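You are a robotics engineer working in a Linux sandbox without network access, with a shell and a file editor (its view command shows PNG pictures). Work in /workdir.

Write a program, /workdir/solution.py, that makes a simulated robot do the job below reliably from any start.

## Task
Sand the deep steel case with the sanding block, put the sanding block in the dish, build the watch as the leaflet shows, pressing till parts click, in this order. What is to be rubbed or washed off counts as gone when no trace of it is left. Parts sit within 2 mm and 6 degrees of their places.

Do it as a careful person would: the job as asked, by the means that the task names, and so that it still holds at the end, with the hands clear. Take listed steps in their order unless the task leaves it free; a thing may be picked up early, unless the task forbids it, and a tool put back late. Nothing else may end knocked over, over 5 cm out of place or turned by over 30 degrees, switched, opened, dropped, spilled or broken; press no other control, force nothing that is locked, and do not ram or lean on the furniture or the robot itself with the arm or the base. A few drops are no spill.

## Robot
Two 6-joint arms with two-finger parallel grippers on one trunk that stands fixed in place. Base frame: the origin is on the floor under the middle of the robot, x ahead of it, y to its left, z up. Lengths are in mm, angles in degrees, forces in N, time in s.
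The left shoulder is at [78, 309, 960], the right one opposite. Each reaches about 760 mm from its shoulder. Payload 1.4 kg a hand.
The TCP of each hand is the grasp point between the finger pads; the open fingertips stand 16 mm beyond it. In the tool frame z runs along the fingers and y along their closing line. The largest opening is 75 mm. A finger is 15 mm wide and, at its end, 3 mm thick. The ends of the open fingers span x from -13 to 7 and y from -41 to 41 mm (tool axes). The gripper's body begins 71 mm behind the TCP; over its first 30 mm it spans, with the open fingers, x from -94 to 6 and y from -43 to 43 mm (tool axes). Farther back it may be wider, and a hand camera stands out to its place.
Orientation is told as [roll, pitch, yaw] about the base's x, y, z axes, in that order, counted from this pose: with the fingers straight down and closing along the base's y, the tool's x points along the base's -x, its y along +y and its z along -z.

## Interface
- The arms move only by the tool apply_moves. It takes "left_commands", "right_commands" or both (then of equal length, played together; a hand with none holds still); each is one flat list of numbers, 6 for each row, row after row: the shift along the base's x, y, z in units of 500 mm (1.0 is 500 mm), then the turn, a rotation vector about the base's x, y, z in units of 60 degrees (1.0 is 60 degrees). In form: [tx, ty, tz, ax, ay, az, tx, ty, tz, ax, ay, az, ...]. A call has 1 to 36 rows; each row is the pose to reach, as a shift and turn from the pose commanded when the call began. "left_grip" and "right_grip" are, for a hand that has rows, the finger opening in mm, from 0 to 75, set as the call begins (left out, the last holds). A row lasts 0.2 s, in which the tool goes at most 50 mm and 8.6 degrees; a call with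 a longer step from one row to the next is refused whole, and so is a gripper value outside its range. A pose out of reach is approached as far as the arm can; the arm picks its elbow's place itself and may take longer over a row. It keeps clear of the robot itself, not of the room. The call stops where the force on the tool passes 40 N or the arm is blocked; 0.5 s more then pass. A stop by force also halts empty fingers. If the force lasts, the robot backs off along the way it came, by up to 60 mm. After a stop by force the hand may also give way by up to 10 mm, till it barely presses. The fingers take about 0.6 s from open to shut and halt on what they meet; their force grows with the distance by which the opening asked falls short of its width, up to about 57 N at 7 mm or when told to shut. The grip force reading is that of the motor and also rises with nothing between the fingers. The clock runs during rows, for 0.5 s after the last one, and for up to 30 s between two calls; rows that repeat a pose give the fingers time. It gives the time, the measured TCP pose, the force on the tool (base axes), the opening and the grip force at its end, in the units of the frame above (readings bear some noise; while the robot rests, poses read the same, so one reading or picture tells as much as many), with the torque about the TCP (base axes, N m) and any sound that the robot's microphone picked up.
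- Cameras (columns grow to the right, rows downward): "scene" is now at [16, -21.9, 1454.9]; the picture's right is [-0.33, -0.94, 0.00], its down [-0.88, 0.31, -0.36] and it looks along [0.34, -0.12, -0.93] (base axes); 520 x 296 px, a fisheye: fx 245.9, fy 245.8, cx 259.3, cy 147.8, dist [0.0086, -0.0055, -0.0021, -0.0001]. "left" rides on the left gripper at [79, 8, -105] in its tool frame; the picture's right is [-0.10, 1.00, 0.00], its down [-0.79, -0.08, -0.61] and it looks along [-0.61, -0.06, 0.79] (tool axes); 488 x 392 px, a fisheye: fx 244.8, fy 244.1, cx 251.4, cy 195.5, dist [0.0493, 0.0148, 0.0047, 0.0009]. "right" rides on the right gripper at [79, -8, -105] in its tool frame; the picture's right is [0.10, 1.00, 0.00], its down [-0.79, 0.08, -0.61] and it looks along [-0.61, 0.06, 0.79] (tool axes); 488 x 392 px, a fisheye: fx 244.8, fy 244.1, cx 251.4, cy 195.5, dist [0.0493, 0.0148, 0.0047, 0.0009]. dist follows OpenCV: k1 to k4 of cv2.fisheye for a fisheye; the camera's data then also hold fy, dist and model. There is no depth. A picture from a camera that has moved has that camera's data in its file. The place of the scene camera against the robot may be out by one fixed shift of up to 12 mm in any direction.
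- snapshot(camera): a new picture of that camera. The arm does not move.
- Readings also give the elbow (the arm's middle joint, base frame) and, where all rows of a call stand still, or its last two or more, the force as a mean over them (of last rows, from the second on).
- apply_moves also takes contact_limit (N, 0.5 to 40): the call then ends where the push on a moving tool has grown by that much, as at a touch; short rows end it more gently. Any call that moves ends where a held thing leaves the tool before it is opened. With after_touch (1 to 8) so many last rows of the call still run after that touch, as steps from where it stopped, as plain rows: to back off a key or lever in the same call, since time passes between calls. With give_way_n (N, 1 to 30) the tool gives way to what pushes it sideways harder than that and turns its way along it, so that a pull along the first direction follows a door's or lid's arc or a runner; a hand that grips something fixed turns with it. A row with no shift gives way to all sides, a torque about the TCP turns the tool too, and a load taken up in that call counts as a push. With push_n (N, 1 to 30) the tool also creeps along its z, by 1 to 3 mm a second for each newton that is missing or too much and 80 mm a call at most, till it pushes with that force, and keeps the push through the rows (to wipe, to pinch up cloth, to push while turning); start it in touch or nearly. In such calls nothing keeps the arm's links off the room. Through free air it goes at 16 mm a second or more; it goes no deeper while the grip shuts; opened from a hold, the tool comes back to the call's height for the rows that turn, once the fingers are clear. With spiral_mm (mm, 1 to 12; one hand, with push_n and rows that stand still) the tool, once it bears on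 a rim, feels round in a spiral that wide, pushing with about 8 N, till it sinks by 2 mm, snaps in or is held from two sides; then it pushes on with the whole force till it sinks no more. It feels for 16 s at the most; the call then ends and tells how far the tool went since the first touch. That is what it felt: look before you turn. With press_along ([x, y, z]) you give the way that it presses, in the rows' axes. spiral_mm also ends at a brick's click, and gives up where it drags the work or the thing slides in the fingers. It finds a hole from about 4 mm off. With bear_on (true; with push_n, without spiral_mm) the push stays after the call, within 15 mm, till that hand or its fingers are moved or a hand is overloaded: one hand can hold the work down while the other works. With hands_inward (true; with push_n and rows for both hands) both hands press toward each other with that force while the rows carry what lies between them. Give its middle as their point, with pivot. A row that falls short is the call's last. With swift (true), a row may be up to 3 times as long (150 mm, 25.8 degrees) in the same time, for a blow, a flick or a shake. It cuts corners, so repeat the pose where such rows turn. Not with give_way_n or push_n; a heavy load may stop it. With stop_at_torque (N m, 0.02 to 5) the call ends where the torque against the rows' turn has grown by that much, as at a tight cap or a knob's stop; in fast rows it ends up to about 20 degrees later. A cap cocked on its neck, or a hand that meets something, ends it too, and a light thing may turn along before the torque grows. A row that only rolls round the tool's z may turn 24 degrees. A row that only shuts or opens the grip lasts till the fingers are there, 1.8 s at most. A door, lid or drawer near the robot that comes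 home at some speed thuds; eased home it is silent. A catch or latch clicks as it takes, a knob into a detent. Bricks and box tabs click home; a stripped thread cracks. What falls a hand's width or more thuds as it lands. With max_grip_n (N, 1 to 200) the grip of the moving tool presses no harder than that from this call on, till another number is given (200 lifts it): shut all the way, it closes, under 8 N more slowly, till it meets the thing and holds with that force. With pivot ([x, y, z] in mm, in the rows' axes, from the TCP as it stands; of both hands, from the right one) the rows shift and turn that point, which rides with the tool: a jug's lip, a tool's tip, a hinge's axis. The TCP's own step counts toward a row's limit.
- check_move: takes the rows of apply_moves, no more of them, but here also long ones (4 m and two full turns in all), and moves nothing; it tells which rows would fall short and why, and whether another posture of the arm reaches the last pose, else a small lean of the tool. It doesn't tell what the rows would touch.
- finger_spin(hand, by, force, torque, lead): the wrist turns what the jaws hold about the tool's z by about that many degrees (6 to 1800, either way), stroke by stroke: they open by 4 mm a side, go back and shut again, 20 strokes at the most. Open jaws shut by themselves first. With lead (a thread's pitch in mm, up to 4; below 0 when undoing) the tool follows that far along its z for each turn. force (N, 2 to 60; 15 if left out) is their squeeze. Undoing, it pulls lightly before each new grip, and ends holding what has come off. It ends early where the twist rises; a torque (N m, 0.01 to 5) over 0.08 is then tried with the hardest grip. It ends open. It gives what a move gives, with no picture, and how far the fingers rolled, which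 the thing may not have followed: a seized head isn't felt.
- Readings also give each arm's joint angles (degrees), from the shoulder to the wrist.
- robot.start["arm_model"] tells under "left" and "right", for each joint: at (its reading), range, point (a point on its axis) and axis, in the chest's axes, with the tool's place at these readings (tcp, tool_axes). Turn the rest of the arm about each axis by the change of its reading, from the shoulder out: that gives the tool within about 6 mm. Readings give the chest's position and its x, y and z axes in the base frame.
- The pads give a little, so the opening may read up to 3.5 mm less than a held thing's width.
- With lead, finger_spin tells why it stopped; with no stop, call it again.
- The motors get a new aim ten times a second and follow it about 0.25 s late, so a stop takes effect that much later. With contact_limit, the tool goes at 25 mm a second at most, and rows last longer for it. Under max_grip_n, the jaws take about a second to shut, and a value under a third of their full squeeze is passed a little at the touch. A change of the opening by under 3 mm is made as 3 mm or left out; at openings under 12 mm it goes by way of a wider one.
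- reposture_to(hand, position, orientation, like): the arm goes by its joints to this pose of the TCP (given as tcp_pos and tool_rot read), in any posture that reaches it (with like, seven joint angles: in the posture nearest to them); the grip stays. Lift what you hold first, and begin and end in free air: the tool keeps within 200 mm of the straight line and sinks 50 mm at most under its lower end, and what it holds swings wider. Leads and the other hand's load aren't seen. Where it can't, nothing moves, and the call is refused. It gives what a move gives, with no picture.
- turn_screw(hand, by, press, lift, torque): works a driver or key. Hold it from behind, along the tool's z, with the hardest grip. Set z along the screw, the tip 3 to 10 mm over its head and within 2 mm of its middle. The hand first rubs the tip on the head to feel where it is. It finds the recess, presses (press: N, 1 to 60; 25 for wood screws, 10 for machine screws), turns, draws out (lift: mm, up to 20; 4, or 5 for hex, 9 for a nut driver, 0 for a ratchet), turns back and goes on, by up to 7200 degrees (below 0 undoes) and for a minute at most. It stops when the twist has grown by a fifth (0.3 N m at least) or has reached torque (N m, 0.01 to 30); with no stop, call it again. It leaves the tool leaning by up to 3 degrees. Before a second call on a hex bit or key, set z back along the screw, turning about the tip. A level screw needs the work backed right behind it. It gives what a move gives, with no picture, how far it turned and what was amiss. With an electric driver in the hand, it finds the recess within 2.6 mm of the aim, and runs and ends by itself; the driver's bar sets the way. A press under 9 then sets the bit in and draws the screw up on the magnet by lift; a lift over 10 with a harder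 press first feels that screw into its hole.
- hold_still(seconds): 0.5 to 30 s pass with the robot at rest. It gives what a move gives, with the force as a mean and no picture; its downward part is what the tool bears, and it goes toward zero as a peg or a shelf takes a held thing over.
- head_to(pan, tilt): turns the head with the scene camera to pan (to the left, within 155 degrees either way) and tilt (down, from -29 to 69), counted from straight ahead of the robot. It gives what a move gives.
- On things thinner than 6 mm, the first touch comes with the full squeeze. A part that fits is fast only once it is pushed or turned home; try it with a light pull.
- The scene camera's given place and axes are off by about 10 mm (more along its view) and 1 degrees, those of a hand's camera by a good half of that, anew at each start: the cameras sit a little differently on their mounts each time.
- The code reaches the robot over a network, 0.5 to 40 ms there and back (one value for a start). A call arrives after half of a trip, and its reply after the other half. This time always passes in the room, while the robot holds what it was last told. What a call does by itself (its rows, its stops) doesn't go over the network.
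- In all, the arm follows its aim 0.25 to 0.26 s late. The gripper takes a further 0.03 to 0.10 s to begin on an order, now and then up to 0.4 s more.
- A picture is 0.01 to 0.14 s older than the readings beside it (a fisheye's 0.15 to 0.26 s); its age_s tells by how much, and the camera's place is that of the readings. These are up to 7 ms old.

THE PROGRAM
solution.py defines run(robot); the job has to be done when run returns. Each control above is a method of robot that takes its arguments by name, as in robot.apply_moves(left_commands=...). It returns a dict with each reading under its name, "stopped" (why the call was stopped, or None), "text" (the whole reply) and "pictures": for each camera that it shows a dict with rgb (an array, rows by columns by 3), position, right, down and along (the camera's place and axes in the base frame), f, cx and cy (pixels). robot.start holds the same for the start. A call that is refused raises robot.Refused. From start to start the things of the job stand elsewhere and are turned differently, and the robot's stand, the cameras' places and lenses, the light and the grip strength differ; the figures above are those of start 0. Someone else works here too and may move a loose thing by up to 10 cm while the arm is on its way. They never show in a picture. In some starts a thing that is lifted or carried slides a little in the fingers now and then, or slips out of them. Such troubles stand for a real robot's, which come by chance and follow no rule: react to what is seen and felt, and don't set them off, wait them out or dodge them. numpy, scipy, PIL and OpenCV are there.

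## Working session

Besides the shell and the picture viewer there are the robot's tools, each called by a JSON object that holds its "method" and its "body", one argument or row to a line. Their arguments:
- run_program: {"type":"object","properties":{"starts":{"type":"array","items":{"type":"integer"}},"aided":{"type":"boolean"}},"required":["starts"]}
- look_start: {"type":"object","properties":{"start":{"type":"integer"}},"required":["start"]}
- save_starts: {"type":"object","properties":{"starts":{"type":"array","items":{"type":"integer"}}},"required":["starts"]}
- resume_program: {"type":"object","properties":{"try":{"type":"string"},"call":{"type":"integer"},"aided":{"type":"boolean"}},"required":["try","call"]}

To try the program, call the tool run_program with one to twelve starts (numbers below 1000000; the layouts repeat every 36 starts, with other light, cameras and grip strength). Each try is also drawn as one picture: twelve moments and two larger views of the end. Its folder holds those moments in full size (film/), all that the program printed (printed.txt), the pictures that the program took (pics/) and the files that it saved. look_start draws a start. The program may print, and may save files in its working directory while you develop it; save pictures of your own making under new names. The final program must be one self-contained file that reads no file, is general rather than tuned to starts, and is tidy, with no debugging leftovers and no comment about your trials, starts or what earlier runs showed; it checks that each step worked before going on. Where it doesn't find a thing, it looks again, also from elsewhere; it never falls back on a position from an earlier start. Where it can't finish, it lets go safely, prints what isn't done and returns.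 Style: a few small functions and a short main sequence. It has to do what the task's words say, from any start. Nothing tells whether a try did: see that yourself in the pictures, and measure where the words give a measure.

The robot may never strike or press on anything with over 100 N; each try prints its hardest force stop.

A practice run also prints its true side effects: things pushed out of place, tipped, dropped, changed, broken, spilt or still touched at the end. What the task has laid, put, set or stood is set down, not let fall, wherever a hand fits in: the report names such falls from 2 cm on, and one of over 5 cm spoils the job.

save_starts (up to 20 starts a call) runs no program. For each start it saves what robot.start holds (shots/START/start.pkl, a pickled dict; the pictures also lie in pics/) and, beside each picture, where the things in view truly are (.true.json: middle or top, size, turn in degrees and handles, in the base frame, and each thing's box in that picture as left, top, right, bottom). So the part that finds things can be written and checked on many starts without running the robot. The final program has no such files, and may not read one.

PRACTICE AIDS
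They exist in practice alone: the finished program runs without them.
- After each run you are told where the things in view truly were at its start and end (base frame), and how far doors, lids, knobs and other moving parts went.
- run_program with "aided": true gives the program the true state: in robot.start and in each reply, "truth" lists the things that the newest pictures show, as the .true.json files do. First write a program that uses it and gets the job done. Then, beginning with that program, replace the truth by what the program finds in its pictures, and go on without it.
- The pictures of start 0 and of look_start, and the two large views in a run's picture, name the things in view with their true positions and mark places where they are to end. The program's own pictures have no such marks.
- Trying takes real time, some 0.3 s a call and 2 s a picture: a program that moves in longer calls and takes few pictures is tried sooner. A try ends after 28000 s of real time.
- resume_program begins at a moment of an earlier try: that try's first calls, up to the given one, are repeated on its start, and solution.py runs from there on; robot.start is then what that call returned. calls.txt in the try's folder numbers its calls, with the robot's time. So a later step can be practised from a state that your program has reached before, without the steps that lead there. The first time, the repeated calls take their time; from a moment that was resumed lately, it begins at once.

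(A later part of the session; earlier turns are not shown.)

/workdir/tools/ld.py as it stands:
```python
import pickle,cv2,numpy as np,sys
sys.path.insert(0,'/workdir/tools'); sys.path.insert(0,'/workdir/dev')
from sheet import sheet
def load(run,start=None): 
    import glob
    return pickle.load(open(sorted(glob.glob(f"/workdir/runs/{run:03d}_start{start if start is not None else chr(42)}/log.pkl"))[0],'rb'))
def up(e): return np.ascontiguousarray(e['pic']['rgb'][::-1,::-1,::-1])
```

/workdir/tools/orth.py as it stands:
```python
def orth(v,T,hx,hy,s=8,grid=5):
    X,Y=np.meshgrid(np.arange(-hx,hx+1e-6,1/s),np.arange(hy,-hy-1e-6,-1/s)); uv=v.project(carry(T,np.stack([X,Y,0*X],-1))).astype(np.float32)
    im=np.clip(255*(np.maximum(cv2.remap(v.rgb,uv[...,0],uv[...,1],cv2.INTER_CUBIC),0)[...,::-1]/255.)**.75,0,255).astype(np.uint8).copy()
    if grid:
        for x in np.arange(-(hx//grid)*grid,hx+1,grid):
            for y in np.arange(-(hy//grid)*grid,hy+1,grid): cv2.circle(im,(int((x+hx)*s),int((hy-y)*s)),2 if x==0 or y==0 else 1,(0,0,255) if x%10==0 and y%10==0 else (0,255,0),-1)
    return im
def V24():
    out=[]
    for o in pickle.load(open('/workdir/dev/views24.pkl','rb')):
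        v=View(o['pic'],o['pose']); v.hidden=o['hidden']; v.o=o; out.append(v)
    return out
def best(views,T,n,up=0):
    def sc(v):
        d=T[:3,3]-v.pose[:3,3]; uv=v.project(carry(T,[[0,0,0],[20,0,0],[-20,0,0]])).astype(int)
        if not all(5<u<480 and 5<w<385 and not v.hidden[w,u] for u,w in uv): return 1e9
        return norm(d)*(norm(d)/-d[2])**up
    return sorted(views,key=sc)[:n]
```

{"method": "run_program", "body": {
  "starts": [0,1,2,3,4,5,6,7,8,9,10,11],
  "aided": true
}}

```text
start 0: the simulator could not run this start; take another

start 1: the program ran to its end; ended at 966 s after 457 calls; force stops 0; side effects: none; picture: runs/032_start1/film.png
truly, at the start (base frame, mm): sanding block middle [537.0, 124.0, 751.0], turned 71.0 degrees; deep steel case middle [422.0, -100.0, 768.0], turned -90.0 degrees; dish top [430.0, -325.0, 744.0], turned -90.0 degrees; movement ring middle [319.0, 76.0, 759.0], turned -81.0 degrees; dial movement middle [330.0, 7.0, 760.0], turned -151.0 degrees; domed watch glass middle [264.0, 67.0, 759.0], turned -81.0 degrees; fluted bezel middle [274.0, -2.0, 760.0], turned -81.0 degrees; buckle strap middle [259.0, -229.0, 759.0], turned -101.0 degrees; tail strap middle [314.0, -246.0, 759.0], turned -89.0 degrees; strap rest middle [292.0, -247.0, 748.0], turned -89.0 degrees; dish middle [430.0, -325.0, 747.0], turned -90.0 degrees; watch parts board middle [297.0, 37.0, 749.0], turned -81.0 degrees; watch leaflet middle [659.0, -138.0, 873.0], turned -86.0 degrees; red tin middle [340.0, -545.0, 752.0], turned -80.0 degrees; strap carton middle [460.0, -550.0, 749.0], turned -6.0 degrees
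truly, at the end (base frame, mm): sanding block middle [432.0, -328.0, 755.0], turned 90.0 degrees; deep steel case middle [423.0, -100.0, 768.0], turned -92.0 degrees; dish top [430.0, -325.0, 744.0], turned -90.0 degrees; movement ring middle [421.0, -100.0, 767.0], turned 163.0 degrees; dial movement middle [421.0, -100.0, 768.0], turned -90.0 degrees; domed watch glass middle [421.0, -100.0, 774.0], turned -25.0 degrees; fluted bezel middle [421.0, -100.0, 775.0], turned -90.0 degrees; buckle strap middle [422.0, -34.0, 764.0], turned -91.0 degrees; tail strap middle [418.0, -181.0, 764.0], turned -92.0 degrees; red tin middle [340.0, -545.0, 752.0], turned -80.0 degrees; strap rest middle [292.0, -247.0, 748.0], turned -89.0 degrees; dish middle [430.0, -325.0, 747.0], turned -90.0 degrees; parcel box left front ear middle [318.0, -642.0, 741.0], turned to -0.0 degrees (shut 90.0, open 0.0); strap carton middle [460.0, -550.0, 749.0], turned -6.0 degrees; parcel box left side middle [411.0, -642.0, 741.0], turned to 0.0 degrees (shut 90.0, open 0.0); parcel box left back ear middle [501.0, -642.0, 741.0], turned to 0.0 degrees (shut 90.0, open 0.0)
truly, parts that move: parcel box left front ear turns from 90 (shut) to 0 (open) degrees: -0 at the start, -0 to -0 on the way, -0 at the end; parcel box left side turns from 90 (shut) to 0 (open) degrees: 0 at the start, 0 to 0 on the way, 0 at the end; parcel box left back ear turns from 90 (shut) to 0 (open) degrees: 0 at the start, 0 to 0 on the way, 0 at the end; parcel box inner wall turns from 90 (shut) to 0 (open) degrees: 0 at the start, 0 to 0 on the way, 0 at the end

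start 2: the program ran to its end; ended at 966 s after 365 calls; force stops 0; side effects: none; picture: runs/032_start2/film.png
truly, at the start (base frame, mm): sanding block middle [527.0, 132.0, 751.0], turned -154.0 degrees; deep steel case middle [522.0, 0.0, 768.0], turned -90.0 degrees; dish top [530.0, -225.0, 744.0], turned -90.0 degrees; movement ring middle [427.0, 187.0, 759.0], turned -83.0 degrees; dial movement middle [435.0, 118.0, 760.0], turned -153.0 degrees; domed watch glass middle [371.0, 181.0, 759.0], turned -83.0 degrees; fluted bezel middle [379.0, 111.0, 760.0], turned -83.0 degrees; buckle strap middle [348.0, -33.0, 742.0], turned 80.0 degrees; tail strap middle [428.0, -255.0, 759.0], turned -87.0 degrees; watch parts board middle [403.0, 149.0, 749.0], turned -83.0 degrees; strap rest middle [406.0, -257.0, 748.0], turned -87.0 degrees; dish middle [530.0, -225.0, 747.0], turned -90.0 degrees; watch leaflet middle [710.0, -68.0, 873.0], turned -95.0 degrees; red tin middle [440.0, -445.0, 752.0], turned -80.0 degrees
truly, at the end (base frame, mm): sanding block middle [528.0, -226.0, 755.0], turned -120.0 degrees; deep steel case middle [522.0, 0.0, 768.0], turned -88.0 degrees; dish top [530.0, -225.0, 744.0], turned -90.0 degrees; dial movement middle [519.0, 0.0, 768.0], turned -94.0 degrees; domed watch glass middle [461.0, -41.0, 742.0], turned 74.0 degrees; fluted bezel middle [379.0, 111.0, 760.0], turned -83.0 degrees; buckle strap middle [348.0, -33.0, 742.0], turned 80.0 degrees; tail strap middle [428.0, -255.0, 759.0], turned -87.0 degrees; red tin middle [440.0, -445.0, 752.0], turned -80.0 degrees; strap rest middle [406.0, -257.0, 748.0], turned -87.0 degrees; parcel box left front ear middle [418.0, -542.0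, 741.0], turned to -0.0 degrees (shut 90.0, open 0.0); parcel box left side middle [511.0, -542.0, 741.0], turned to 0.0 degrees (shut 90.0, open 0.0); parcel box inner wall middle [371.0, -670.0, 741.0], turned to 0.0 degrees (shut 90.0, open 0.0); strap carton middle [560.0, -450.0, 749.0], turned -6.0 degrees; parcel box wall top middle [396.0, -670.0, 741.0], turned to -0.0 degrees (shut 90.0, open 0.0); watch parts board middle [402.0, 149.0, 749.0], turned -83.0 degrees
truly, parts that move: parcel box left front ear turns from 90 (shut) to 0 (open) degrees: -0 at the start, -0 to -0 on the way, -0 at the end; parcel box left side turns from 90 (shut) to 0 (open) degrees: 0 at the start, 0 to 0 on the way, 0 at the end; parcel box inner wall turns from 90 (shut) to 0 (open) degrees: 0 at the start, 0 to 0 on the way, 0 at the end; parcel box wall top turns from 90 (shut) to 0 (open) degrees: -0 at the start, -0 to -0 on the way, -0 at the end; parcel box front wall turns from 90 (shut) to 0 (open) degrees: -0 at the start, -0 to -0 on the way, -0 at the end; parcel box left back ear turns from 90 (shut) to 0 (open) degrees: 0 at the start, 0 to 0 on the way, 0 at the end
solution.py:897: RuntimeWarning: invalid value encountered in scalar power
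  return quality * shown ** .3 * (.5 + likeness(view, thing, pose) / 2 if thing.looks else np.sqrt(quality)), pose
trying again: the hand does not get to its place
trying again: the glass slipped out
trying again: no hold on the glass serves
trying again: no hold on the glass serves
trying again: no hold on the glass serves
no hold on the glass serves; not done: fitting the glass, fitting the bezel, fitting the buckle strap, fitting the tail strap

start 3: the program did not end by itself; ended at 870 s after 336 calls; force stops 0; side effects: none; picture: runs/032_start3/film.png
truly, at the start (base frame, mm): sanding block middle [475.0, 43.0, 751.0], turned 116.0 degrees; deep steel case middle [572.0, 50.0, 768.0], turned -90.0 degrees; dish top [567.0, -165.0, 744.0], turned 16.0 degrees; movement ring middle [564.0, 275.0, 759.0], turned -88.0 degrees; dial movement middle [567.0, 205.0, 760.0], turned -158.0 degrees; fluted bezel middle [511.0, 203.0, 760.0], turned -88.0 degrees; buckle strap middle [451.0, -238.0, 747.0], turned -69.0 degrees; tail strap middle [457.0, -152.0, 759.0], turned -77.0 degrees; strap rest middle [436.0, -158.0, 748.0], turned -77.0 degrees; dish middle [567.0, -165.0, 747.0], turned 16.0 degrees
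truly, at the end (base frame, mm): sanding block middle [568.0, -166.0, 755.0], turned 106.0 degrees; deep steel case middle [572.0, 51.0, 768.0], turned -91.0 degrees; dish top [567.0, -165.0, 744.0], turned 16.0 degrees; dial movement middle [570.0, 52.0, 768.0], turned -93.0 degrees; domed watch glass middle [568.0, 50.0, 776.0], turned -87.0 degrees; fluted bezel middle [511.0, 203.0, 760.0], turned -88.0 degrees; buckle strap middle [451.0, -238.0, 747.0], turned -69.0 degrees; tail strap middle [457.0, -152.0, 759.0], turned -77.0 degrees; strap rest middle [436.0, -158.0, 748.0], turned -77.0 degrees; red tin middle [490.0, -395.0, 752.0], turned -80.0 degrees; dish middle [567.0, -165.0, 747.0], turned 16.0 degrees; strap carton middle [610.0, -400.0, 749.0], turned -6.0 degrees; parcel box left front ear middle [469.0, -492.0, 741.0], turned to -0.0 degrees (shut 90.0, open 0.0); parcel box left side middle [561.0, -492.0, 741.0], turned to 0.0 degrees (shut 90.0, open 0.0); parcel box left back ear middle [652.0, -492.0, 741.0], turned to 0.0 degrees (shut 90.0, open 0.0); watch parts board middle [537.0, 239.0, 749.0], turned -88.0 degrees
truly, parts that move: parcel box left front ear turns from 90 (shut) to 0 (open) degrees: -0 at the start, -0 to -0 on the way, -0 at the end; parcel box inner wall turns from 90 (shut) to 0 (open) degrees: 0 at the start, 0 to 0 on the way, 0 at the end; parcel box wall top turns from 90 (shut) to 0 (open) degrees: -0 at the start, -0 to -0 on the way, -0 at the end; parcel box left side turns from 90 (shut) to 0 (open) degrees: 0 at the start, 0 to 0 on the way, 0 at the end; parcel box front wall turns from 90 (shut) to 0 (open) degrees: -0 at the start, -0 to -0 on the way, -0 at the end; parcel box left back ear turns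 from 90 (shut) to 0 (open) degrees: 0 at the start, 0 to 0 on the way, 0 at the end
trying again: the glass is not in its seat

start 4: the simulator could not run this start; take another

start 5: the program did not end by itself; ended at 722 s after 285 calls; force stops 0; side effects: none; picture: runs/032_start5/film.png
truly, at the start (base frame, mm): sanding block middle [347.0, -32.0, 751.0], turned -97.0 degrees; deep steel case middle [422.0, -50.0, 768.0], turned -90.0 degrees; dish top [420.0, -249.0, 744.0], turned 4.0 degrees; movement ring middle [406.0, 166.0, 759.0], turned -76.0 degrees; dial movement middle [423.0, 98.0, 760.0], turned -146.0 degrees; domed watch glass middle [352.0, 153.0, 759.0], turned -76.0 degrees; fluted bezel middle [369.0, 85.0, 760.0], turned -76.0 degrees; buckle strap middle [247.0, -89.0, 742.0], turned 179.0 degrees; tail strap middle [312.0, -166.0, 759.0], turned -94.0 degrees; strap rest middle [290.0, -166.0, 748.0], turned -94.0 degrees; watch parts board middle [387.0, 125.0, 749.0], turned -76.0 degrees; dish middle [420.0, -249.0, 747.0], turned 4.0 degrees; watch leaflet middle [643.0, -121.0, 873.0], turned -80.0 degrees; red tin middle [340.0, -495.0, 752.0], turned -80.0 degrees; strap carton middle [460.0, -500.0, 749.0], turned -6.0 degrees
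truly, at the end (base frame, mm): sanding block middle [420.0, -249.0, 755.0], turned 124.0 degrees; deep steel case middle [421.0, -50.0, 768.0], turned -94.0 degrees; dish top [420.0, -249.0, 744.0], turned 4.0 degrees; dial movement middle [419.0, -51.0, 768.0], turned -96.0 degrees; domed watch glass middle [419.0, -50.0, 774.0], turned 156.0 degrees; fluted bezel middle [419.0, -50.0, 775.0], turned -79.0 degrees; buckle strap middle [247.0, -89.0, 742.0], turned 179.0 degrees; tail strap middle [312.0, -166.0, 759.0], turned -94.0 degrees; strap rest middle [290.0, -166.0, 748.0], turned -94.0 degrees; dish middle [420.0, -249.0, 747.0], turned 4.0 degrees; watch parts board middle [387.0, 126.0, 749.0], turned -76.0 degrees; watch leaflet middle [643.0, -121.0, 873.0], turned -80.0 degrees; red tin middle [340.0, -495.0, 752.0], turned -80.0 degrees
truly, parts that move: parcel box left front ear turns from 90 (shut) to 0 (open) degrees: -0 at the start, -0 to -0 on the way, -0 at the end; parcel box left side turns from 90 (shut) to 0 (open) degrees: 0 at the start, 0 to 0 on the way, 0 at the end; parcel box left back ear turns from 90 (shut) to 0 (open) degrees: 0 at the start, 0 to 0 on the way, 0 at the end; parcel box inner wall turns from 90 (shut) to 0 (open) degrees: 0 at the start, 0 to 0 on the way, 0 at the end

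start 6: the program ran to its end; ended at 1677 s after 620 calls; force stops 0; side effects: none; picture: runs/032_start6/film.png
truly, at the start (base frame, mm): sanding block middle [354.0, 69.0, 751.0], turned 73.0 degrees; deep steel case middle [422.0, 100.0, 768.0], turned -90.0 degrees; dish top [430.0, -125.0, 744.0], turned -90.0 degrees; movement ring middle [400.0, 319.0, 759.0], turned -122.0 degrees; dial movement middle [363.0, 260.0, 760.0], turned 168.0 degrees; domed watch glass middle [353.0, 349.0, 759.0], turned -122.0 degrees; fluted bezel middle [316.0, 289.0, 760.0], turned -122.0 degrees; buckle strap middle [237.0, -81.0, 748.0], turned 96.0 degrees; tail strap middle [322.0, -91.0, 759.0], turned -122.0 degrees; strap rest middle [303.0, -81.0, 748.0], turned -122.0 degrees; watch parts board middle [358.0, 304.0, 749.0], turned -122.0 degrees; dish middle [430.0, -125.0, 747.0], turned -90.0 degrees; watch leaflet middle [629.0, 94.0, 873.0], turned -80.0 degrees; red tin middle [340.0, -345.0, 752.0], turned -80.0 degrees; strap carton middle [460.0, -350.0, 749.0], turned -6.0 degrees
truly, at the end (base frame, mm): sanding block middle [429.0, -128.0, 755.0], turned 30.0 degrees; deep steel case middle [422.0, 99.0, 768.0], turned -89.0 degrees; dish top [430.0, -125.0, 744.0], turned -90.0 degrees; dial movement middle [420.0, 99.0, 768.0], turned -85.0 degrees; domed watch glass middle [420.0, 99.0, 774.0], turned 119.0 degrees; fluted bezel middle [420.0, 113.0, 777.0], turned -123.0 degrees; buckle strap middle [237.0, -81.0, 748.0], turned 96.0 degrees; tail strap middle [322.0, -91.0, 759.0], turned -122.0 degrees; parcel box left front ear middle [319.0, -442.0, 741.0], turned to -0.0 degrees (shut 90.0, open 0.0); red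 tin middle [340.0, -345.0, 752.0], turned -80.0 degrees; watch parts board middle [358.0, 304.0, 749.0], turned -122.0 degrees; parcel box inner wall middle [271.0, -570.0, 741.0], turned to 0.0 degrees (shut 90.0, open 0.0); parcel box wall top middle [296.0, -570.0, 741.0], turned to -0.0 degrees (shut 90.0, open 0.0); parcel box left side middle [411.0, -442.0, 741.0], turned to 0.0 degrees (shut 90.0, open 0.0); parcel box front wall middle [321.0, -570.0, 741.0], turned to -0.0 degrees (shut 90.0, open 0.0); strap carton middle [460.0, -350.0, 749.0], turned -6.0 degrees
truly, parts that move: parcel box left front ear turns from 90 (shut) to 0 (open) degrees: -0 at the start, -0 to -0 on the way, -0 at the end; parcel box left side turns from 90 (shut) to 0 (open) degrees: 0 at the start, 0 to 0 on the way, 0 at the end; parcel box left back ear turns from 90 (shut) to 0 (open) degrees: 0 at the start, 0 to 0 on the way, 0 at the end; parcel box front wall turns from 90 (shut) to 0 (open) degrees: -0 at the start, -0 to -0 on the way, -0 at the end; parcel box inner wall turns from 90 (shut) to 0 (open) degrees: 0 at the start, 0 to 0 on the way, 0 at the end; parcel box wall top turns from 90 (shut) to 0 (open) degrees: -0 at the start, -0 to -0 on the way, -0 at the end; parcel box left lid wing turns from 90 (shut) to 0 (open) degrees: 0 at the start, 0 to 0 on the way, 0 at the end
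trying again: the glass is not in its seat
trying again: the glass is not in its seat
trying again: the bezel is not in its seat
trying again: the bezel is not to be seen
trying again: the bezel is not to be seen
trying again: the bezel is not to be seen
trying again: the bezel is not to be seen
the bezel is not to be seen; not done: fitting the bezel, fitting the buckle strap, fitting the tail strap

start 7: the program did not end by itself; ended at 405 s after 186 calls; force stops 0; side effects: ww glass is still touched; picture: runs/032_start7/film.png
truly, at the start (base frame, mm): sanding block middle [433.0, -191.0, 751.0], turned -21.0 degrees; deep steel case middle [522.0, -100.0, 768.0], turned -90.0 degrees; dish top [530.0, -325.0, 744.0], turned -90.0 degrees; movement ring middle [413.0, 41.0, 759.0], turned -90.0 degrees; dial movement middle [413.0, -29.0, 760.0], turned -160.0 degrees; domed watch glass middle [357.0, 41.0, 759.0], turned -90.0 degrees; fluted bezel middle [357.0, -29.0, 760.0], turned -90.0 degrees; buckle strap middle [339.0, -326.0, 742.0], turned -86.0 degrees; tail strap middle [440.0, -309.0, 759.0], turned -81.0 degrees; strap rest middle [418.0, -313.0, 748.0], turned -81.0 degrees; watch parts board middle [385.0, 6.0, 749.0], turned -90.0 degrees; dish middle [530.0, -325.0, 747.0], turned -90.0 degrees; red tin middle [440.0, -545.0, 752.0], turned -80.0 degrees; watch leaflet middle [710.0, -113.0, 873.0], turned -91.0 degrees
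truly, at the end (base frame, mm): sanding block middle [529.0, -326.0, 755.0], turned -1.0 degrees; deep steel case middle [522.0, -101.0, 768.0], turned -88.0 degrees; dish top [530.0, -325.0, 744.0], turned -90.0 degrees; movement ring middle [520.0, -101.0, 767.0], turned 123.0 degrees; dial movement middle [520.0, -102.0, 768.0], turned -88.0 degrees; domed watch glass middle [518.0, -98.0, 790.0], turned -90.0 degrees; fluted bezel middle [357.0, -29.0, 760.0], turned -90.0 degrees; buckle strap middle [339.0, -326.0, 742.0], turned -86.0 degrees; tail strap middle [440.0, -309.0, 759.0], turned -81.0 degrees; watch parts board middle [385.0, 6.0, 749.0], turned -90.0 degrees; watch leaflet middle [710.0, -113.0, 873.0], turned -91.0 degrees; dish middle [530.0, -325.0, 747.0], turned -90.0 degrees; strap rest middle [418.0, -313.0, 748.0], turned -81.0 degrees
truly, parts that move: parcel box left front ear turns from 90 (shut) to 0 (open) degrees: -0 at the start, -0 to -0 on the way, -0 at the end; parcel box left side turns from 90 (shut) to 0 (open) degrees: 0 at the start, 0 to 0 on the way, 0 at the end; parcel box inner wall turns from 90 (shut) to 0 (open) degrees: 0 at the start, 0 to 0 on the way, 0 at the end; parcel box left back ear turns from 90 (shut) to 0 (open) degrees: 0 at the start, 0 to 0 on the way, 0 at the end

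start 8: the simulator could not run this start; take another

start 9: the program ran to its end; ended at 814 s after 329 calls; force stops 0; side effects: none; picture: runs/032_start9/film.png
truly, at the start (base frame, mm): sanding block middle [366.0, 153.0, 751.0], turned -59.0 degrees; deep steel case middle [472.0, 50.0, 768.0], turned -90.0 degrees; dish top [480.0, -175.0, 744.0], turned -90.0 degrees; movement ring middle [398.0, 317.0, 759.0], turned -75.0 degrees; dial movement middle [416.0, 250.0, 760.0], turned -145.0 degrees; domed watch glass middle [344.0, 303.0, 759.0], turned -75.0 degrees; fluted bezel middle [363.0, 235.0, 760.0], turned -75.0 degrees; buckle strap middle [427.0, -199.0, 742.0], turned 97.0 degrees; tail strap middle [362.0, -67.0, 759.0], turned -111.0 degrees; strap rest middle [341.0, -60.0, 748.0], turned -111.0 degrees; watch parts board middle [380.0, 276.0, 749.0], turned -75.0 degrees; dish middle [480.0, -175.0, 747.0], turned -90.0 degrees; watch leaflet middle [663.0, -36.0, 873.0], turned -94.0 degrees; red tin middle [390.0, -395.0, 752.0], turned -80.0 degrees
truly, at the end (base frame, mm): sanding block middle [477.0, -177.0, 755.0], turned 30.0 degrees; deep steel case middle [472.0, 50.0, 768.0], turned -91.0 degrees; dish top [480.0, -175.0, 744.0], turned -90.0 degrees; dial movement middle [469.0, 50.0, 768.0], turned -94.0 degrees; domed watch glass middle [470.0, 50.0, 774.0], turned -73.0 degrees; fluted bezel middle [470.0, 50.0, 775.0], turned -15.0 degrees; buckle strap middle [427.0, -199.0, 742.0], turned 97.0 degrees; tail strap middle [362.0, -67.0, 759.0], turned -111.0 degrees; red tin middle [390.0, -395.0, 752.0], turned -80.0 degrees; parcel box left front ear middle [369.0, -492.0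, 741.0], turned to -0.0 degrees (shut 90.0, open 0.0); watch parts board middle [380.0, 276.0, 749.0], turned -75.0 degrees; parcel box inner wall middle [322.0, -620.0, 741.0], turned to 0.0 degrees (shut 90.0, open 0.0); parcel box wall top middle [346.0, -620.0, 741.0], turned to -0.0 degrees (shut 90.0, open 0.0); parcel box left side middle [461.0, -492.0, 741.0], turned to 0.0 degrees (shut 90.0, open 0.0); parcel box front wall middle [371.0, -620.0, 741.0], turned to -0.0 degrees (shut 90.0, open 0.0); strap carton middle [510.0, -400.0, 749.0], turned -6.0 degrees
truly, parts that move: parcel box left front ear turns from 90 (shut) to 0 (open) degrees: -0 at the start, -0 to -0 on the way, -0 at the end; parcel box left side turns from 90 (shut) to 0 (open) degrees: 0 at the start, 0 to 0 on the way, 0 at the end; parcel box inner wall turns from 90 (shut) to 0 (open) degrees: 0 at the start, 0 to 0 on the way, 0 at the end; parcel box wall top turns from 90 (shut) to 0 (open) degrees: -0 at the start, -0 to -0 on the way, -0 at the end; parcel box front wall turns from 90 (shut) to 0 (open) degrees: -0 at the start, -0 to -0 on the way, -0 at the end; parcel box left back ear turns from 90 (shut) to 0 (open) degrees: 0 at the start, 0 to 0 on the way, 0 at the end
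trying again: no hold on the buckle strap serves
trying again: no hold on the buckle strap serves
trying again: no hold on the buckle strap serves
trying again: no hold on the buckle strap serves
trying again: no hold on the buckle strap serves
no hold on the buckle strap serves; not done: fitting the buckle strap, fitting the tail strap

start 10: the program ran to its end; ended at 3401 s after 1027 calls; force stops 0; side effects: none; picture: runs/032_start10/film.png
truly, at the start (base frame, mm): sanding block middle [356.0, -46.0, 751.0], turned -24.0 degrees; deep steel case middle [472.0, -50.0, 768.0], turned -90.0 degrees; dish top [480.0, -275.0, 744.0], turned -90.0 degrees; movement ring middle [391.0, 200.0, 759.0], turned -58.0 degrees; dial movement middle [428.0, 140.0, 760.0], turned -128.0 degrees; domed watch glass middle [343.0, 170.0, 759.0], turned -58.0 degrees; fluted bezel middle [380.0, 111.0, 760.0], turned -58.0 degrees; buckle strap middle [330.0, -105.0, 750.0], turned 5.0 degrees; tail strap middle [391.0, -152.0, 759.0], turned -82.0 degrees; watch parts board middle [386.0, 155.0, 749.0], turned -58.0 degrees; strap rest middle [369.0, -156.0, 748.0], turned -82.0 degrees; dish middle [480.0, -275.0, 747.0], turned -90.0 degrees; red tin middle [390.0, -495.0, 752.0], turned -80.0 degrees
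truly, at the end (base frame, mm): sanding block middle [476.0, -274.0, 755.0], turned -30.0 degrees; deep steel case middle [472.0, -49.0, 768.0], turned -92.0 degrees; dish top [480.0, -275.0, 744.0], turned -90.0 degrees; dial movement middle [470.0, -48.0, 768.0], turned -91.0 degrees; domed watch glass middle [470.0, -49.0, 774.0], turned -64.0 degrees; fluted bezel middle [470.0, -49.0, 775.0], turned -62.0 degrees; buckle strap middle [331.0, -106.0, 750.0], turned 5.0 degrees; tail strap middle [391.0, -152.0, 759.0], turned -82.0 degrees; red tin middle [390.0, -495.0, 752.0], turned -80.0 degrees; parcel box left front ear middle [369.0, -592.0, 741.0], turned to -0.0 degrees (shut 90.0, open 0.0); strap carton middle [510.0, -500.0, 749.0], turned -6.0 degrees; parcel box left side middle [462.0, -592.0, 741.0], turned to 0.0 degrees (shut 90.0, open 0.0); dish middle [480.0, -275.0, 747.0], turned -90.0 degrees; strap rest middle [369.0, -156.0, 748.0], turned -82.0 degrees; watch parts board middle [386.0, 155.0, 749.0], turned -58.0 degrees; parcel box inner wall middle [322.0, -720.0, 741.0], turned to 0.0 degrees (shut 90.0, open 0.0)
truly, parts that move: parcel box left front ear turns from 90 (shut) to 0 (open) degrees: -0 at the start, -0 to -0 on the way, -0 at the end; parcel box left side turns from 90 (shut) to 0 (open) degrees: 0 at the start, 0 to 0 on the way, 0 at the end; parcel box left back ear turns from 90 (shut) to 0 (open) degrees: 0 at the start, 0 to 0 on the way, 0 at the end; parcel box inner wall turns from 90 (shut) to 0 (open) degrees: 0 at the start, 0 to 0 on the way, 0 at the end
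trying again: the glass is not in its seat
trying again: the buckle strap does not stay where it was seen
trying again: the hand does not get to its place
trying again: the buckle strap does not stay where it was seen
trying again: the buckle strap does not stay where it was seen
trying again: the buckle strap does not stay where it was seen
the buckle strap does not stay where it was seen; not done: fitting the buckle strap, fitting the tail strap

start 11: the program did not end by itself; ended at 305 s after 146 calls; force stops 0; side effects: ww works is still touched; picture: runs/032_start11/film.png
truly, at the start (base frame, mm): sanding block middle [579.0, -115.0, 751.0], turned 168.0 degrees; deep steel case middle [522.0, -50.0, 768.0], turned -90.0 degrees; dish top [530.0, -275.0, 744.0], turned -90.0 degrees; movement ring middle [548.0, 212.0, 759.0], turned -89.0 degrees; dial movement middle [550.0, 142.0, 760.0], turned -159.0 degrees; domed watch glass middle [492.0, 211.0, 759.0], turned -89.0 degrees; fluted bezel middle [494.0, 141.0, 760.0], turned -89.0 degrees; buckle strap middle [367.0, -204.0, 759.0], turned -69.0 degrees; tail strap middle [404.0, -238.0, 759.0], turned -102.0 degrees; strap rest middle [382.0, -234.0, 748.0], turned -102.0 degrees; dish middle [530.0, -275.0, 747.0], turned -90.0 degrees; watch parts board middle [521.0, 176.0, 749.0], turned -89.0 degrees
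truly, at the end (base frame, mm): sanding block middle [530.0, -272.0, 755.0], turned 90.0 degrees; deep steel case middle [523.0, -50.0, 768.0], turned -90.0 degrees; dish top [530.0, -275.0, 744.0], turned -90.0 degrees; movement ring middle [520.0, -50.0, 767.0], turned -91.0 degrees; dial movement middle [526.0, -43.0, 794.0], turned -90.0 degrees; domed watch glass middle [492.0, 210.0, 759.0], turned -89.0 degrees; fluted bezel middle [493.0, 140.0, 760.0], turned -89.0 degrees; buckle strap middle [367.0, -204.0, 759.0], turned -69.0 degrees; tail strap middle [404.0, -238.0, 759.0], turned -102.0 degrees; watch parts board middle [521.0, 176.0, 749.0], turned -89.0 degrees; watch leaflet middle [745.0, -135.0, 873.0], turned -88.0 degrees; dish middle [530.0, -275.0, 747.0], turned -90.0 degrees; strap rest middle [382.0, -234.0, 748.0], turned -102.0 degrees; red tin middle [440.0, -495.0, 752.0], turned -80.0 degrees; parcel box left front ear middle [418.0, -592.0, 741.0], turned to -0.0 degrees (shut 90.0, open 0.0); parcel box left side middle [511.0, -592.0, 741.0], turned to 0.0 degrees (shut 90.0, open 0.0)
truly, parts that move: parcel box left front ear turns from 90 (shut) to 0 (open) degrees: -0 at the start, -0 to -0 on the way, -0 at the end; parcel box left side turns from 90 (shut) to 0 (open) degrees: 0 at the start, 0 to 0 on the way, 0 at the end; parcel box inner wall turns from 90 (shut) to 0 (open) degrees: 0 at the start, 0 to 0 on the way, 0 at the end; parcel box left back ear turns from 90 (shut) to 0 (open) degrees: 0 at the start, 0 to 0 on the way, 0 at the end
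```

```bash
cd /workdir && ls -la runs/032_start*/ | head -80; free -m; nproc
```

```text
runs/032_start0/:
total 124
drwxr-xr-x  4 agent agent  4096 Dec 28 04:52 .
drwxr-xr-x 73 agent agent  4096 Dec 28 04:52 ..
drwxr-xr-x  2 agent agent 12288 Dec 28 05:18 .link
-rw-r--r--  1 agent agent 12829 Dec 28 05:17 log.txt
drwxr-xr-x  2 agent agent  4096 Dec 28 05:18 pics
-rw-r--r--  1 agent agent    33 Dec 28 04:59 printed.txt
-rw-r--r--  1 agent agent 81804 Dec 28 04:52 solution.py

runs/032_start1/:
total 49992
drwxr-xr-x  4 agent agent     4096 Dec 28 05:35 .
drwxr-xr-x 73 agent agent     4096 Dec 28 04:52 ..
-rw-r--r--  1 agent agent    10490 Jan  1  1970 calls.txt
drwxr-xr-x  2 agent agent     4096 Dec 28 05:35 film
-rw-r--r--  1 agent agent  1340414 Jan  1  1970 film.png
-rw-r--r--  1 agent agent 49378896 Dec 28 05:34 log.pkl
-rw-r--r--  1 agent agent    27271 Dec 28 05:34 log.txt
drwxr-xr-x  2 agent agent    12288 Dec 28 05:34 pics
-rw-r--r--  1 agent agent        0 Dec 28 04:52 printed.txt
-rw-r--r--  1 agent agent    81804 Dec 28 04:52 solution.py
-rw-r--r--  1 agent agent   311624 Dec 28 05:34 states.pkl

runs/032_start10/:
total 124836
drwxr-xr-x  4 agent agent      4096 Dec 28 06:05 .
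drwxr-xr-x 73 agent agent      4096 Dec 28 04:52 ..
-rw-r--r--  1 agent agent     24287 Jan  1  1970 calls.txt
drwxr-xr-x  2 agent agent      4096 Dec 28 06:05 film
-rw-r--r--  1 agent agent   1391825 Jan  1  1970 film.png
-rw-r--r--  1 agent agent 125882251 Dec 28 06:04 log.pkl
-rw-r--r--  1 agent agent    111847 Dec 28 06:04 log.txt
drwxr-xr-x  2 agent agent     20480 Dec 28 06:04 pics
-rw-r--r--  1 agent agent       453 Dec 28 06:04 printed.txt
-rw-r--r--  1 agent agent     81804 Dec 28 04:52 solution.py
-rw-r--r--  1 agent agent    284957 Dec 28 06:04 states.pkl

runs/032_start11/:
total 1372
drwxr-xr-x  4 agent agent    4096 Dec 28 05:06 .
drwxr-xr-x 73 agent agent    4096 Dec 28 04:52 ..
-rw-r--r--  1 agent agent    3244 Jan  1  1970 calls.txt
drwxr-xr-x  2 agent agent    4096 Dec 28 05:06 film
-rw-r--r--  1 agent agent 1287329 Jan  1  1970 film.png
-rw-r--r--  1 agent agent   10499 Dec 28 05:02 log.txt
drwxr-xr-x  2 agent agent    4096 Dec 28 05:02 pics
-rw-r--r--  1 agent agent       0 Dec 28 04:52 printed.txt
-rw-r--r--  1 agent agent   81804 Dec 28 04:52 solution.py

runs/032_start2/:
total 34144
drwxr-xr-x  4 agent agent     4096 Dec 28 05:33 .
drwxr-xr-x 73 agent agent     4096 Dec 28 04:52 ..
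-rw-r--r--  1 agent agent     8394 Jan  1  1970 calls.txt
drwxr-xr-x  2 agent agent     4096 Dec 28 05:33 film
-rw-r--r--  1 agent agent  1380808 Jan  1  1970 film.png
-rw-r--r--  1 agent agent 33200650 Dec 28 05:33 log.pkl
-rw-r--r--  1 agent agent    25048 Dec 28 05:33 log.txt
drwxr-xr-x  2 agent agent     4096 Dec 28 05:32 pics
-rw-r--r--  1 agent agent      527 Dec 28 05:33 printed.txt
-rw-r--r--  1 agent agent    81804 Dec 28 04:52 solution.py
-rw-r--r--  1 agent agent   228777 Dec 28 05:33 states.pkl

runs/032_start3/:
total 1468
drwxr-xr-x  4 agent agent    4096 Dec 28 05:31 .
drwxr-xr-x 73 agent agent    4096 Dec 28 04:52 ..
-rw-r--r--  1 agent agent    7657 Jan  1  1970 calls.txt
drwxr-xr-x  2 agent agent    4096 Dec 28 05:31 film
-rw-r--r--  1 agent agent 1362341 Jan  1  1970 film.png
-rw-r--r--  1 agent agent   24352 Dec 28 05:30 log.txt
drwxr-xr-x  2 agent agent    4096 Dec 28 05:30 pics
-rw-r--r--  1 agent agent      43 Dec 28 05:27 printed.txt
-rw-r--r--  1 agent agent   81804 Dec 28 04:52 solution.py

runs/032_start4/:
total 116
drwxr-xr-x  4 agent agent  4096 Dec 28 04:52 .
drwxr-xr-x 73 agent agent  4096 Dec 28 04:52 ..
               total        used        free      shared  buff/cache   available
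Mem:            3984         318        3715          13         149        3666
Swap:              0           0           0
2
```

```bash
cd /workdir && for s in 3 5 7 11; do echo == $s; tail -n 4 runs/032_start$s/log.txt | cut -c1-200; tail -n 3 runs/032_start$s/calls.txt | cut -c1-200; tail -n 5 runs/032_start$s/printed.txt; done; grep -H END runs/032_start*/log.txt
```

```text
== 3
 828.1      look #62 left (-9.2 130.4 132.1 y-0.2 t20.0) holder 0.96 shift [-0.3 -0.4 1.8]
 833.4      look #63 left (-85.4 187.5 122.7 y-0.2 t7.9) holder 0.96 shift [-0.2 -1.7 -1.1]
 839.7      look #64 left (-164.8 42.3 123.7 y0.0 t7.6) holder 0.92 shift [0.1 1.8 -0.5]
 863.0      look #65 right (-166.3 -129.9 127.6 y0.4 t7.7) holder 0.87 shift [-0.8 0.6 0.1]
334 868.2 s apply_moves
335 869.6 s hold_still
336 869.8 s snapshot
trying again: the glass is not in its seat
== 5
 686.3    route buckle strap right tool (-192.9 -40.1 19.3 y-0.1 t7.8) lean 8 goal 0 cpu 0.1
 715.2    look #51 right (-190.9 -39.5 48.9 y0.1 t7.4) holder 0.36 shift [0 0 0]
 715.2      detect buckle strap any NO #51 0.23 q 0.30 next [0.22] (-123.2 -164.3 21.5 y83.3 t0.1) T[-173 -39 0..4 y179 t0] E[54.6 -82.9 21.6 84.3d]
 715.2    > search buckle strap @282
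283 720.1 s apply_moves
284 721.5 s hold_still
285 722.1 s snapshot
== 7
 376.1    look #34 right (-157.5 141.6 19.7 y30.0 t7.8) holder 0.91 shift [-0.2 0 0.4]
 382.5    look #35 right (-158.6 141.0 37.5 y30.1 t7.8) holder 0.91 shift [0.4 0.6 0.2] | load q 0.71 d [0.1 0.3 0.1][-0 0.1 -0] at (-162.1 139.2 33.3 y0.2 t0.4) T[-165 141 32..37 y-90 t0] E[2.7 -1.8 
 382.5   route glass right tool (-160.5 140.0 53.4 y30.1 t7.8) lean 8 goal 0 cpu 0.1
 382.5   > land right case (0.0 0.0 11.3 y-0.0 t0.0) [0.80 0.80 4] @183
184 384.6 s apply_moves
185 394.4 s apply_moves
186 405.1 s hold_still
== 11
 286.1    look #27 left (27.3 182.9 22.0 y-99.7 t24.9) holder 0.86 shift [-1 -2.8 -1.2]
 292.3    look #28 left (26.7 180.6 37.8 y-99.6 t25.2) holder 0.85 shift [-0.7 -1.9 -1.4] | load q 0.92 d [0.2 -0.2 0.5][0 -0.3 -0.2] at (27.4 185.6 30.5 y-69.5 t0.6) T[30 191 34..41 y-160 t0] E[-2.8 
 292.3   route dial left tool (28.0 187.3 52.2 y-99.6 t25.2) lean 25 goal 0 cpu 0.0
 292.3   > land left case (0.0 0.0 10.0 y-0.0 t0.0) [0.90 0.90 2.50] @142
144 301.7 s apply_moves
145 302.8 s hold_still
146 305.4 s snapshot
runs/032_start1/log.txt: 966.1  END cpu 184.585360893
runs/032_start10/log.txt:3400.6  END cpu 596.129696355
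runs/032_start2/log.txt: 966.2  END cpu 183.940839434
runs/032_start6/log.txt:1677.2  END cpu 367.259367294
runs/032_start9/log.txt: 814.5  END cpu 188.49433511
```

```bash
cd /workdir && cat tools/new.py | head -90; cat dev/o1.py
```

```text
import sys,glob; sys.path.insert(0,'/workdir/tools')
from ld import *
for _f in sorted(glob.glob('/workdir/src/*.py')): exec(compile(open(_f).read(),_f,'exec'))
np.set_printoptions(linewidth=200,suppress=True)
def r1(x): return np.round(x,1)
def r2(x): return np.round(x,2)
exec(open('/workdir/tools/orth.py').read())
def table_gain(rgb):
    c=rgb[:200].reshape(-1,3).astype(float); c=c[c.sum(1)>150]; b=(c[:,2]-c[:,0])/c.sum(1); return TABLE_COLOUR/np.median(c[b>np.percentile(b,75)],0)
def V24():
    out=[]; G={}
    O=pickle.load(open('/workdir/dev/views24.pkl','rb'))
    for o in O: G.setdefault((o['start'],o['side']),[]).append(table_gain(o['pic']['rgb']))
    for o in O:
        v=View(o['pic'],o['pose'],np.median(G[o['start'],o['side']],0)); v.hidden|=o['hidden']; v.o=o; out.append(v)
    return out
def mark(v,thing,pose,others=(),reach=2):
    e,_=v.visible_edges(thing,pose,others)
    if len(e)==0: return
    p,n,s=v.trace(e,pose,reach); q=v.project(carry(pose,e[:,:3])); v.marks=getattr(v,'marks',[])+[(q,(abs(((q-p)*n).sum(1))<.8)&(s>3))]
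def draw(v,scale=3,crop=None,at=None,size=60):
    im=cv2.resize(np.clip(255*(v.rgb[...,::-1]/255.)**.75,0,255).astype(np.uint8),None,fx=scale,fy=scale,interpolation=cv2.INTER_CUBIC)
    for q,good in getattr(v,'marks',[]):
        for a,g in zip(q,good): cv2.circle(im,tuple(np.round((a+.5)*scale-.5).astype(int)),1 if scale>2.4 else 0,(0,255,0) if g else (0,0,255),-1)
    if at is not None:
        c=v.project(at[:3,3]); im=cv2.getRectSubPix(im,(int(2*size*scale),int(1.6*size*scale)),tuple(float(a) for a in np.round((c+.5)*scale-.5)))
    im=im[::-1,::-1]
    if crop: im=im[int(crop[1]*scale):int(crop[3]*scale),int(crop[0]*scale):int(crop[2]*scale)]
    return im.copy()
def tune(views,build,p0,sig={},free=None,rounds=(3,2,2),dflt=1.5):
    """fit shape parameters; each view has .T (thing pose), optional .others; free = per-view spread of the pose"""
    keys=list(p0); x0=np.array([p0[k] for k in keys],float); x=x0.copy(); S=np.array([sig.get(k,dflt) for k in keys]); D=lambda x:dict(zip(keys,x))
    for v in views: v.d=np.zeros(6)
    P=lambda v,d:v.T@frame(turn(d[3:]),d[:3]); F=np.array(free if free else [1e-3]*6,float)**-2
    for reach in rounds:
        t=build(D(x)); ts=[build(D(x+1e-4*e)) for e in np.eye(len(x))]; dP=np.array([(u.edges[:,:3]-t.edges[:,:3])/1e-4 for u in ts])
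        t.edges=np.c_[t.edges]; index={tuple(r):i for i,r in enumerate(t.edges)}; xb=x.copy(); obs=[]
        for v in views:
            e,_=v.visible_edges(t,P(v,v.d),getattr(v,'others',()))
            obs.append((np.array([index[tuple(r)] for r in e]),*v.trace(e,P(v,v.d),reach)) if len(e)>5 else None)
        for it in range(4):
            H=np.diag(S**-2.); g=(x-x0)/S**2; back=[]; R=[]; W=[]
            for v,o in zip(views,obs):
                if o is None: back.append(None); continue
                idx,uv,n,st=o; X=t.edges[idx,:3]+np.tensordot(x-xb,dP[:,idx],1); res=lambda X,d:((v.project(carry(P(v,d),X))-uv)*n).sum(1); r=res(X,v.d)
                Jp=np.array([(res(X+.01*d[idx],v.d)-r)/.01 for d in dP]).T; Jc=np.array([(res(X,v.d+1e-3*e)-r)/1e-3 for e in np.eye(6)]).T
                w=np.clip(st/8,0,1)**2/(1+(4*r/reach)**2)**2*4/reach**2
                A=Jc.T@(w[:,None]*Jc)+np.diag(F); B=Jc.T@(w[:,None]*Jp); a=Jc.T@(w*r)+F*v.d; Ai=inv(A)
                H+=Jp.T@(w[:,None]*Jp)-B.T@Ai@B; g+=Jp.T@(w*r)-B.T@Ai@a; back.append((Ai,B,a)); R+=list(abs(r)); W+=list((abs(r)<.8)&(st>3))
            dx=-np.linalg.solve(H,g); x+=dx
            for v,b in zip(views,back):
                if b: v.d=v.d-b[0]@(b[2]+b[1]@dx)
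    print(t.name,len(views),'med',r2(np.median(R)),'q',r2(np.mean(W)),' '.join(f'{k}={a:.2f}({b:.2f})' for k,a,b in zip(keys,x,np.sqrt(np.diag(inv(H))))))
    t=build(D(x))
    for v in views: v.marks=[]; v.fitted=P(v,v.d); mark(v,t,v.fitted,getattr(v,'others',()))
    return D(x)
NAMES={'holder':'deep steel case','case':'deep steel case','parts board':'watch parts board','dial':'dial movement','glass':'domed watch glass','bezel':'fluted bezel'}
def true_pose(name,T):
    t=T.get(NAMES.get(name,name))
    if t is None or 'centre' not in t: return None
    x,y,z=t['centre']; yaw=t.get('yaw',0); foot=t['foot_top_z'][0]
    if name=='holder': return at(x-2.2,y,740,0)
    if name=='case': return at(x,y,761.7,yaw+90)@at(-2.2)
    if name=='tail strap': return at(x,y,z-1.8,yaw)@at(-56.7)
    if name=='buckle strap': return at(x,y,z-2,yaw+180)@at(-42.7)
    if name=='dial': return at(x,y,foot,yaw+90)
    return at(x,y,foot,yaw)
def merged(L):
    T={}
    for e in L: T.update(e['truth'])
    return T
def view_of(e,pose=None,balance=None):
    v=View(e['pic'],e['pose'] if pose is None else pose,e['balance'] if balance is None else balance,e.get('angles')); v.e=e
    for hull in hand_hulls(e['width'])[:-1]: v.hide(carry(v.pose@inv(e['mount']),hull))
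    return v

_START0=pickle.load(open('/workdir/shots/0/start.pkl','rb'))
def fake_arm(side,mount):
    f=Arm.find_mount; Arm.find_mount=lambda s,p:mount
    a=Arm(type('R',(),{'start':_START0}),side); Arm.find_mount=f; return a

def all_things():
    T=[make_holder(),make_case(),*make_trays(),make_block(),*make_round_parts(),*make_straps()]
    return {t.name:t for t in T}
THINGS=all_things()
def last_fit(e,name,best=True):
    F=[f for f in e['fits'] if f[0]==name]; f=max(F,key=lambda f:f[3]) if best else F[-1]; return f
def shot(run,start,i,name,scale=4,size=55,marks=True,pose=None,_C={}):
    if (run,start) not in _C: _C[run,start]=load(run,start)
    e=_C[run,start][i]; f=last_fit(e,name) if pose is None else (name,pose,pose,0,e['pose']); v=view_of(e,f[4])
exec(open('/workdir/tools/new.py').read())
import time
def one(a):
    L=load(*a); L=[e for e in L if e['tag'].startswith('survey')]; H=L[-1]['things']['holder']; H0=true_holder(L); T=merged(L)
    b=fake_bench(H); V=[view_of(e) for e in L]; t=time.process_time(); out=[]
    for th in b.loose:
        S=[]; f=b.fit; b.fit=lambda *a:(S.append(f(*a)),S[-1])[1]; b.detect(V,th); del b.fit
        E=err(th.name,th.pose,T,H,H0); S.sort(key=lambda s:-s[0])
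        nxt=[s[0] for s in S if apart(s[1],S[0][1])>20][:1]
        bad=E is None or norm(E[:2])>8 or abs(E[2])>5 or abs(E[3])>8
        out.append(f"{th.name[:6]} {S[0][0] if S else 0:.2f}/{nxt[0] if nxt else 0:.2f}"+(f" !{None if E is None else np.round(E).astype(int)}" if bad else ''))
    return f'{a[1]} {time.process_time()-t:.0f}s '+' '.join(out)
if __name__=='__main__':
    from multiprocessing import Pool
    jobs=[(int(r),int(d.split('start')[1])) for r in sys.argv[1:] for d in sorted(glob.glob(f'/workdir/runs/{int(r):03d}_start*'))]
    for s in Pool(2).imap(one,jobs): print(s)
```

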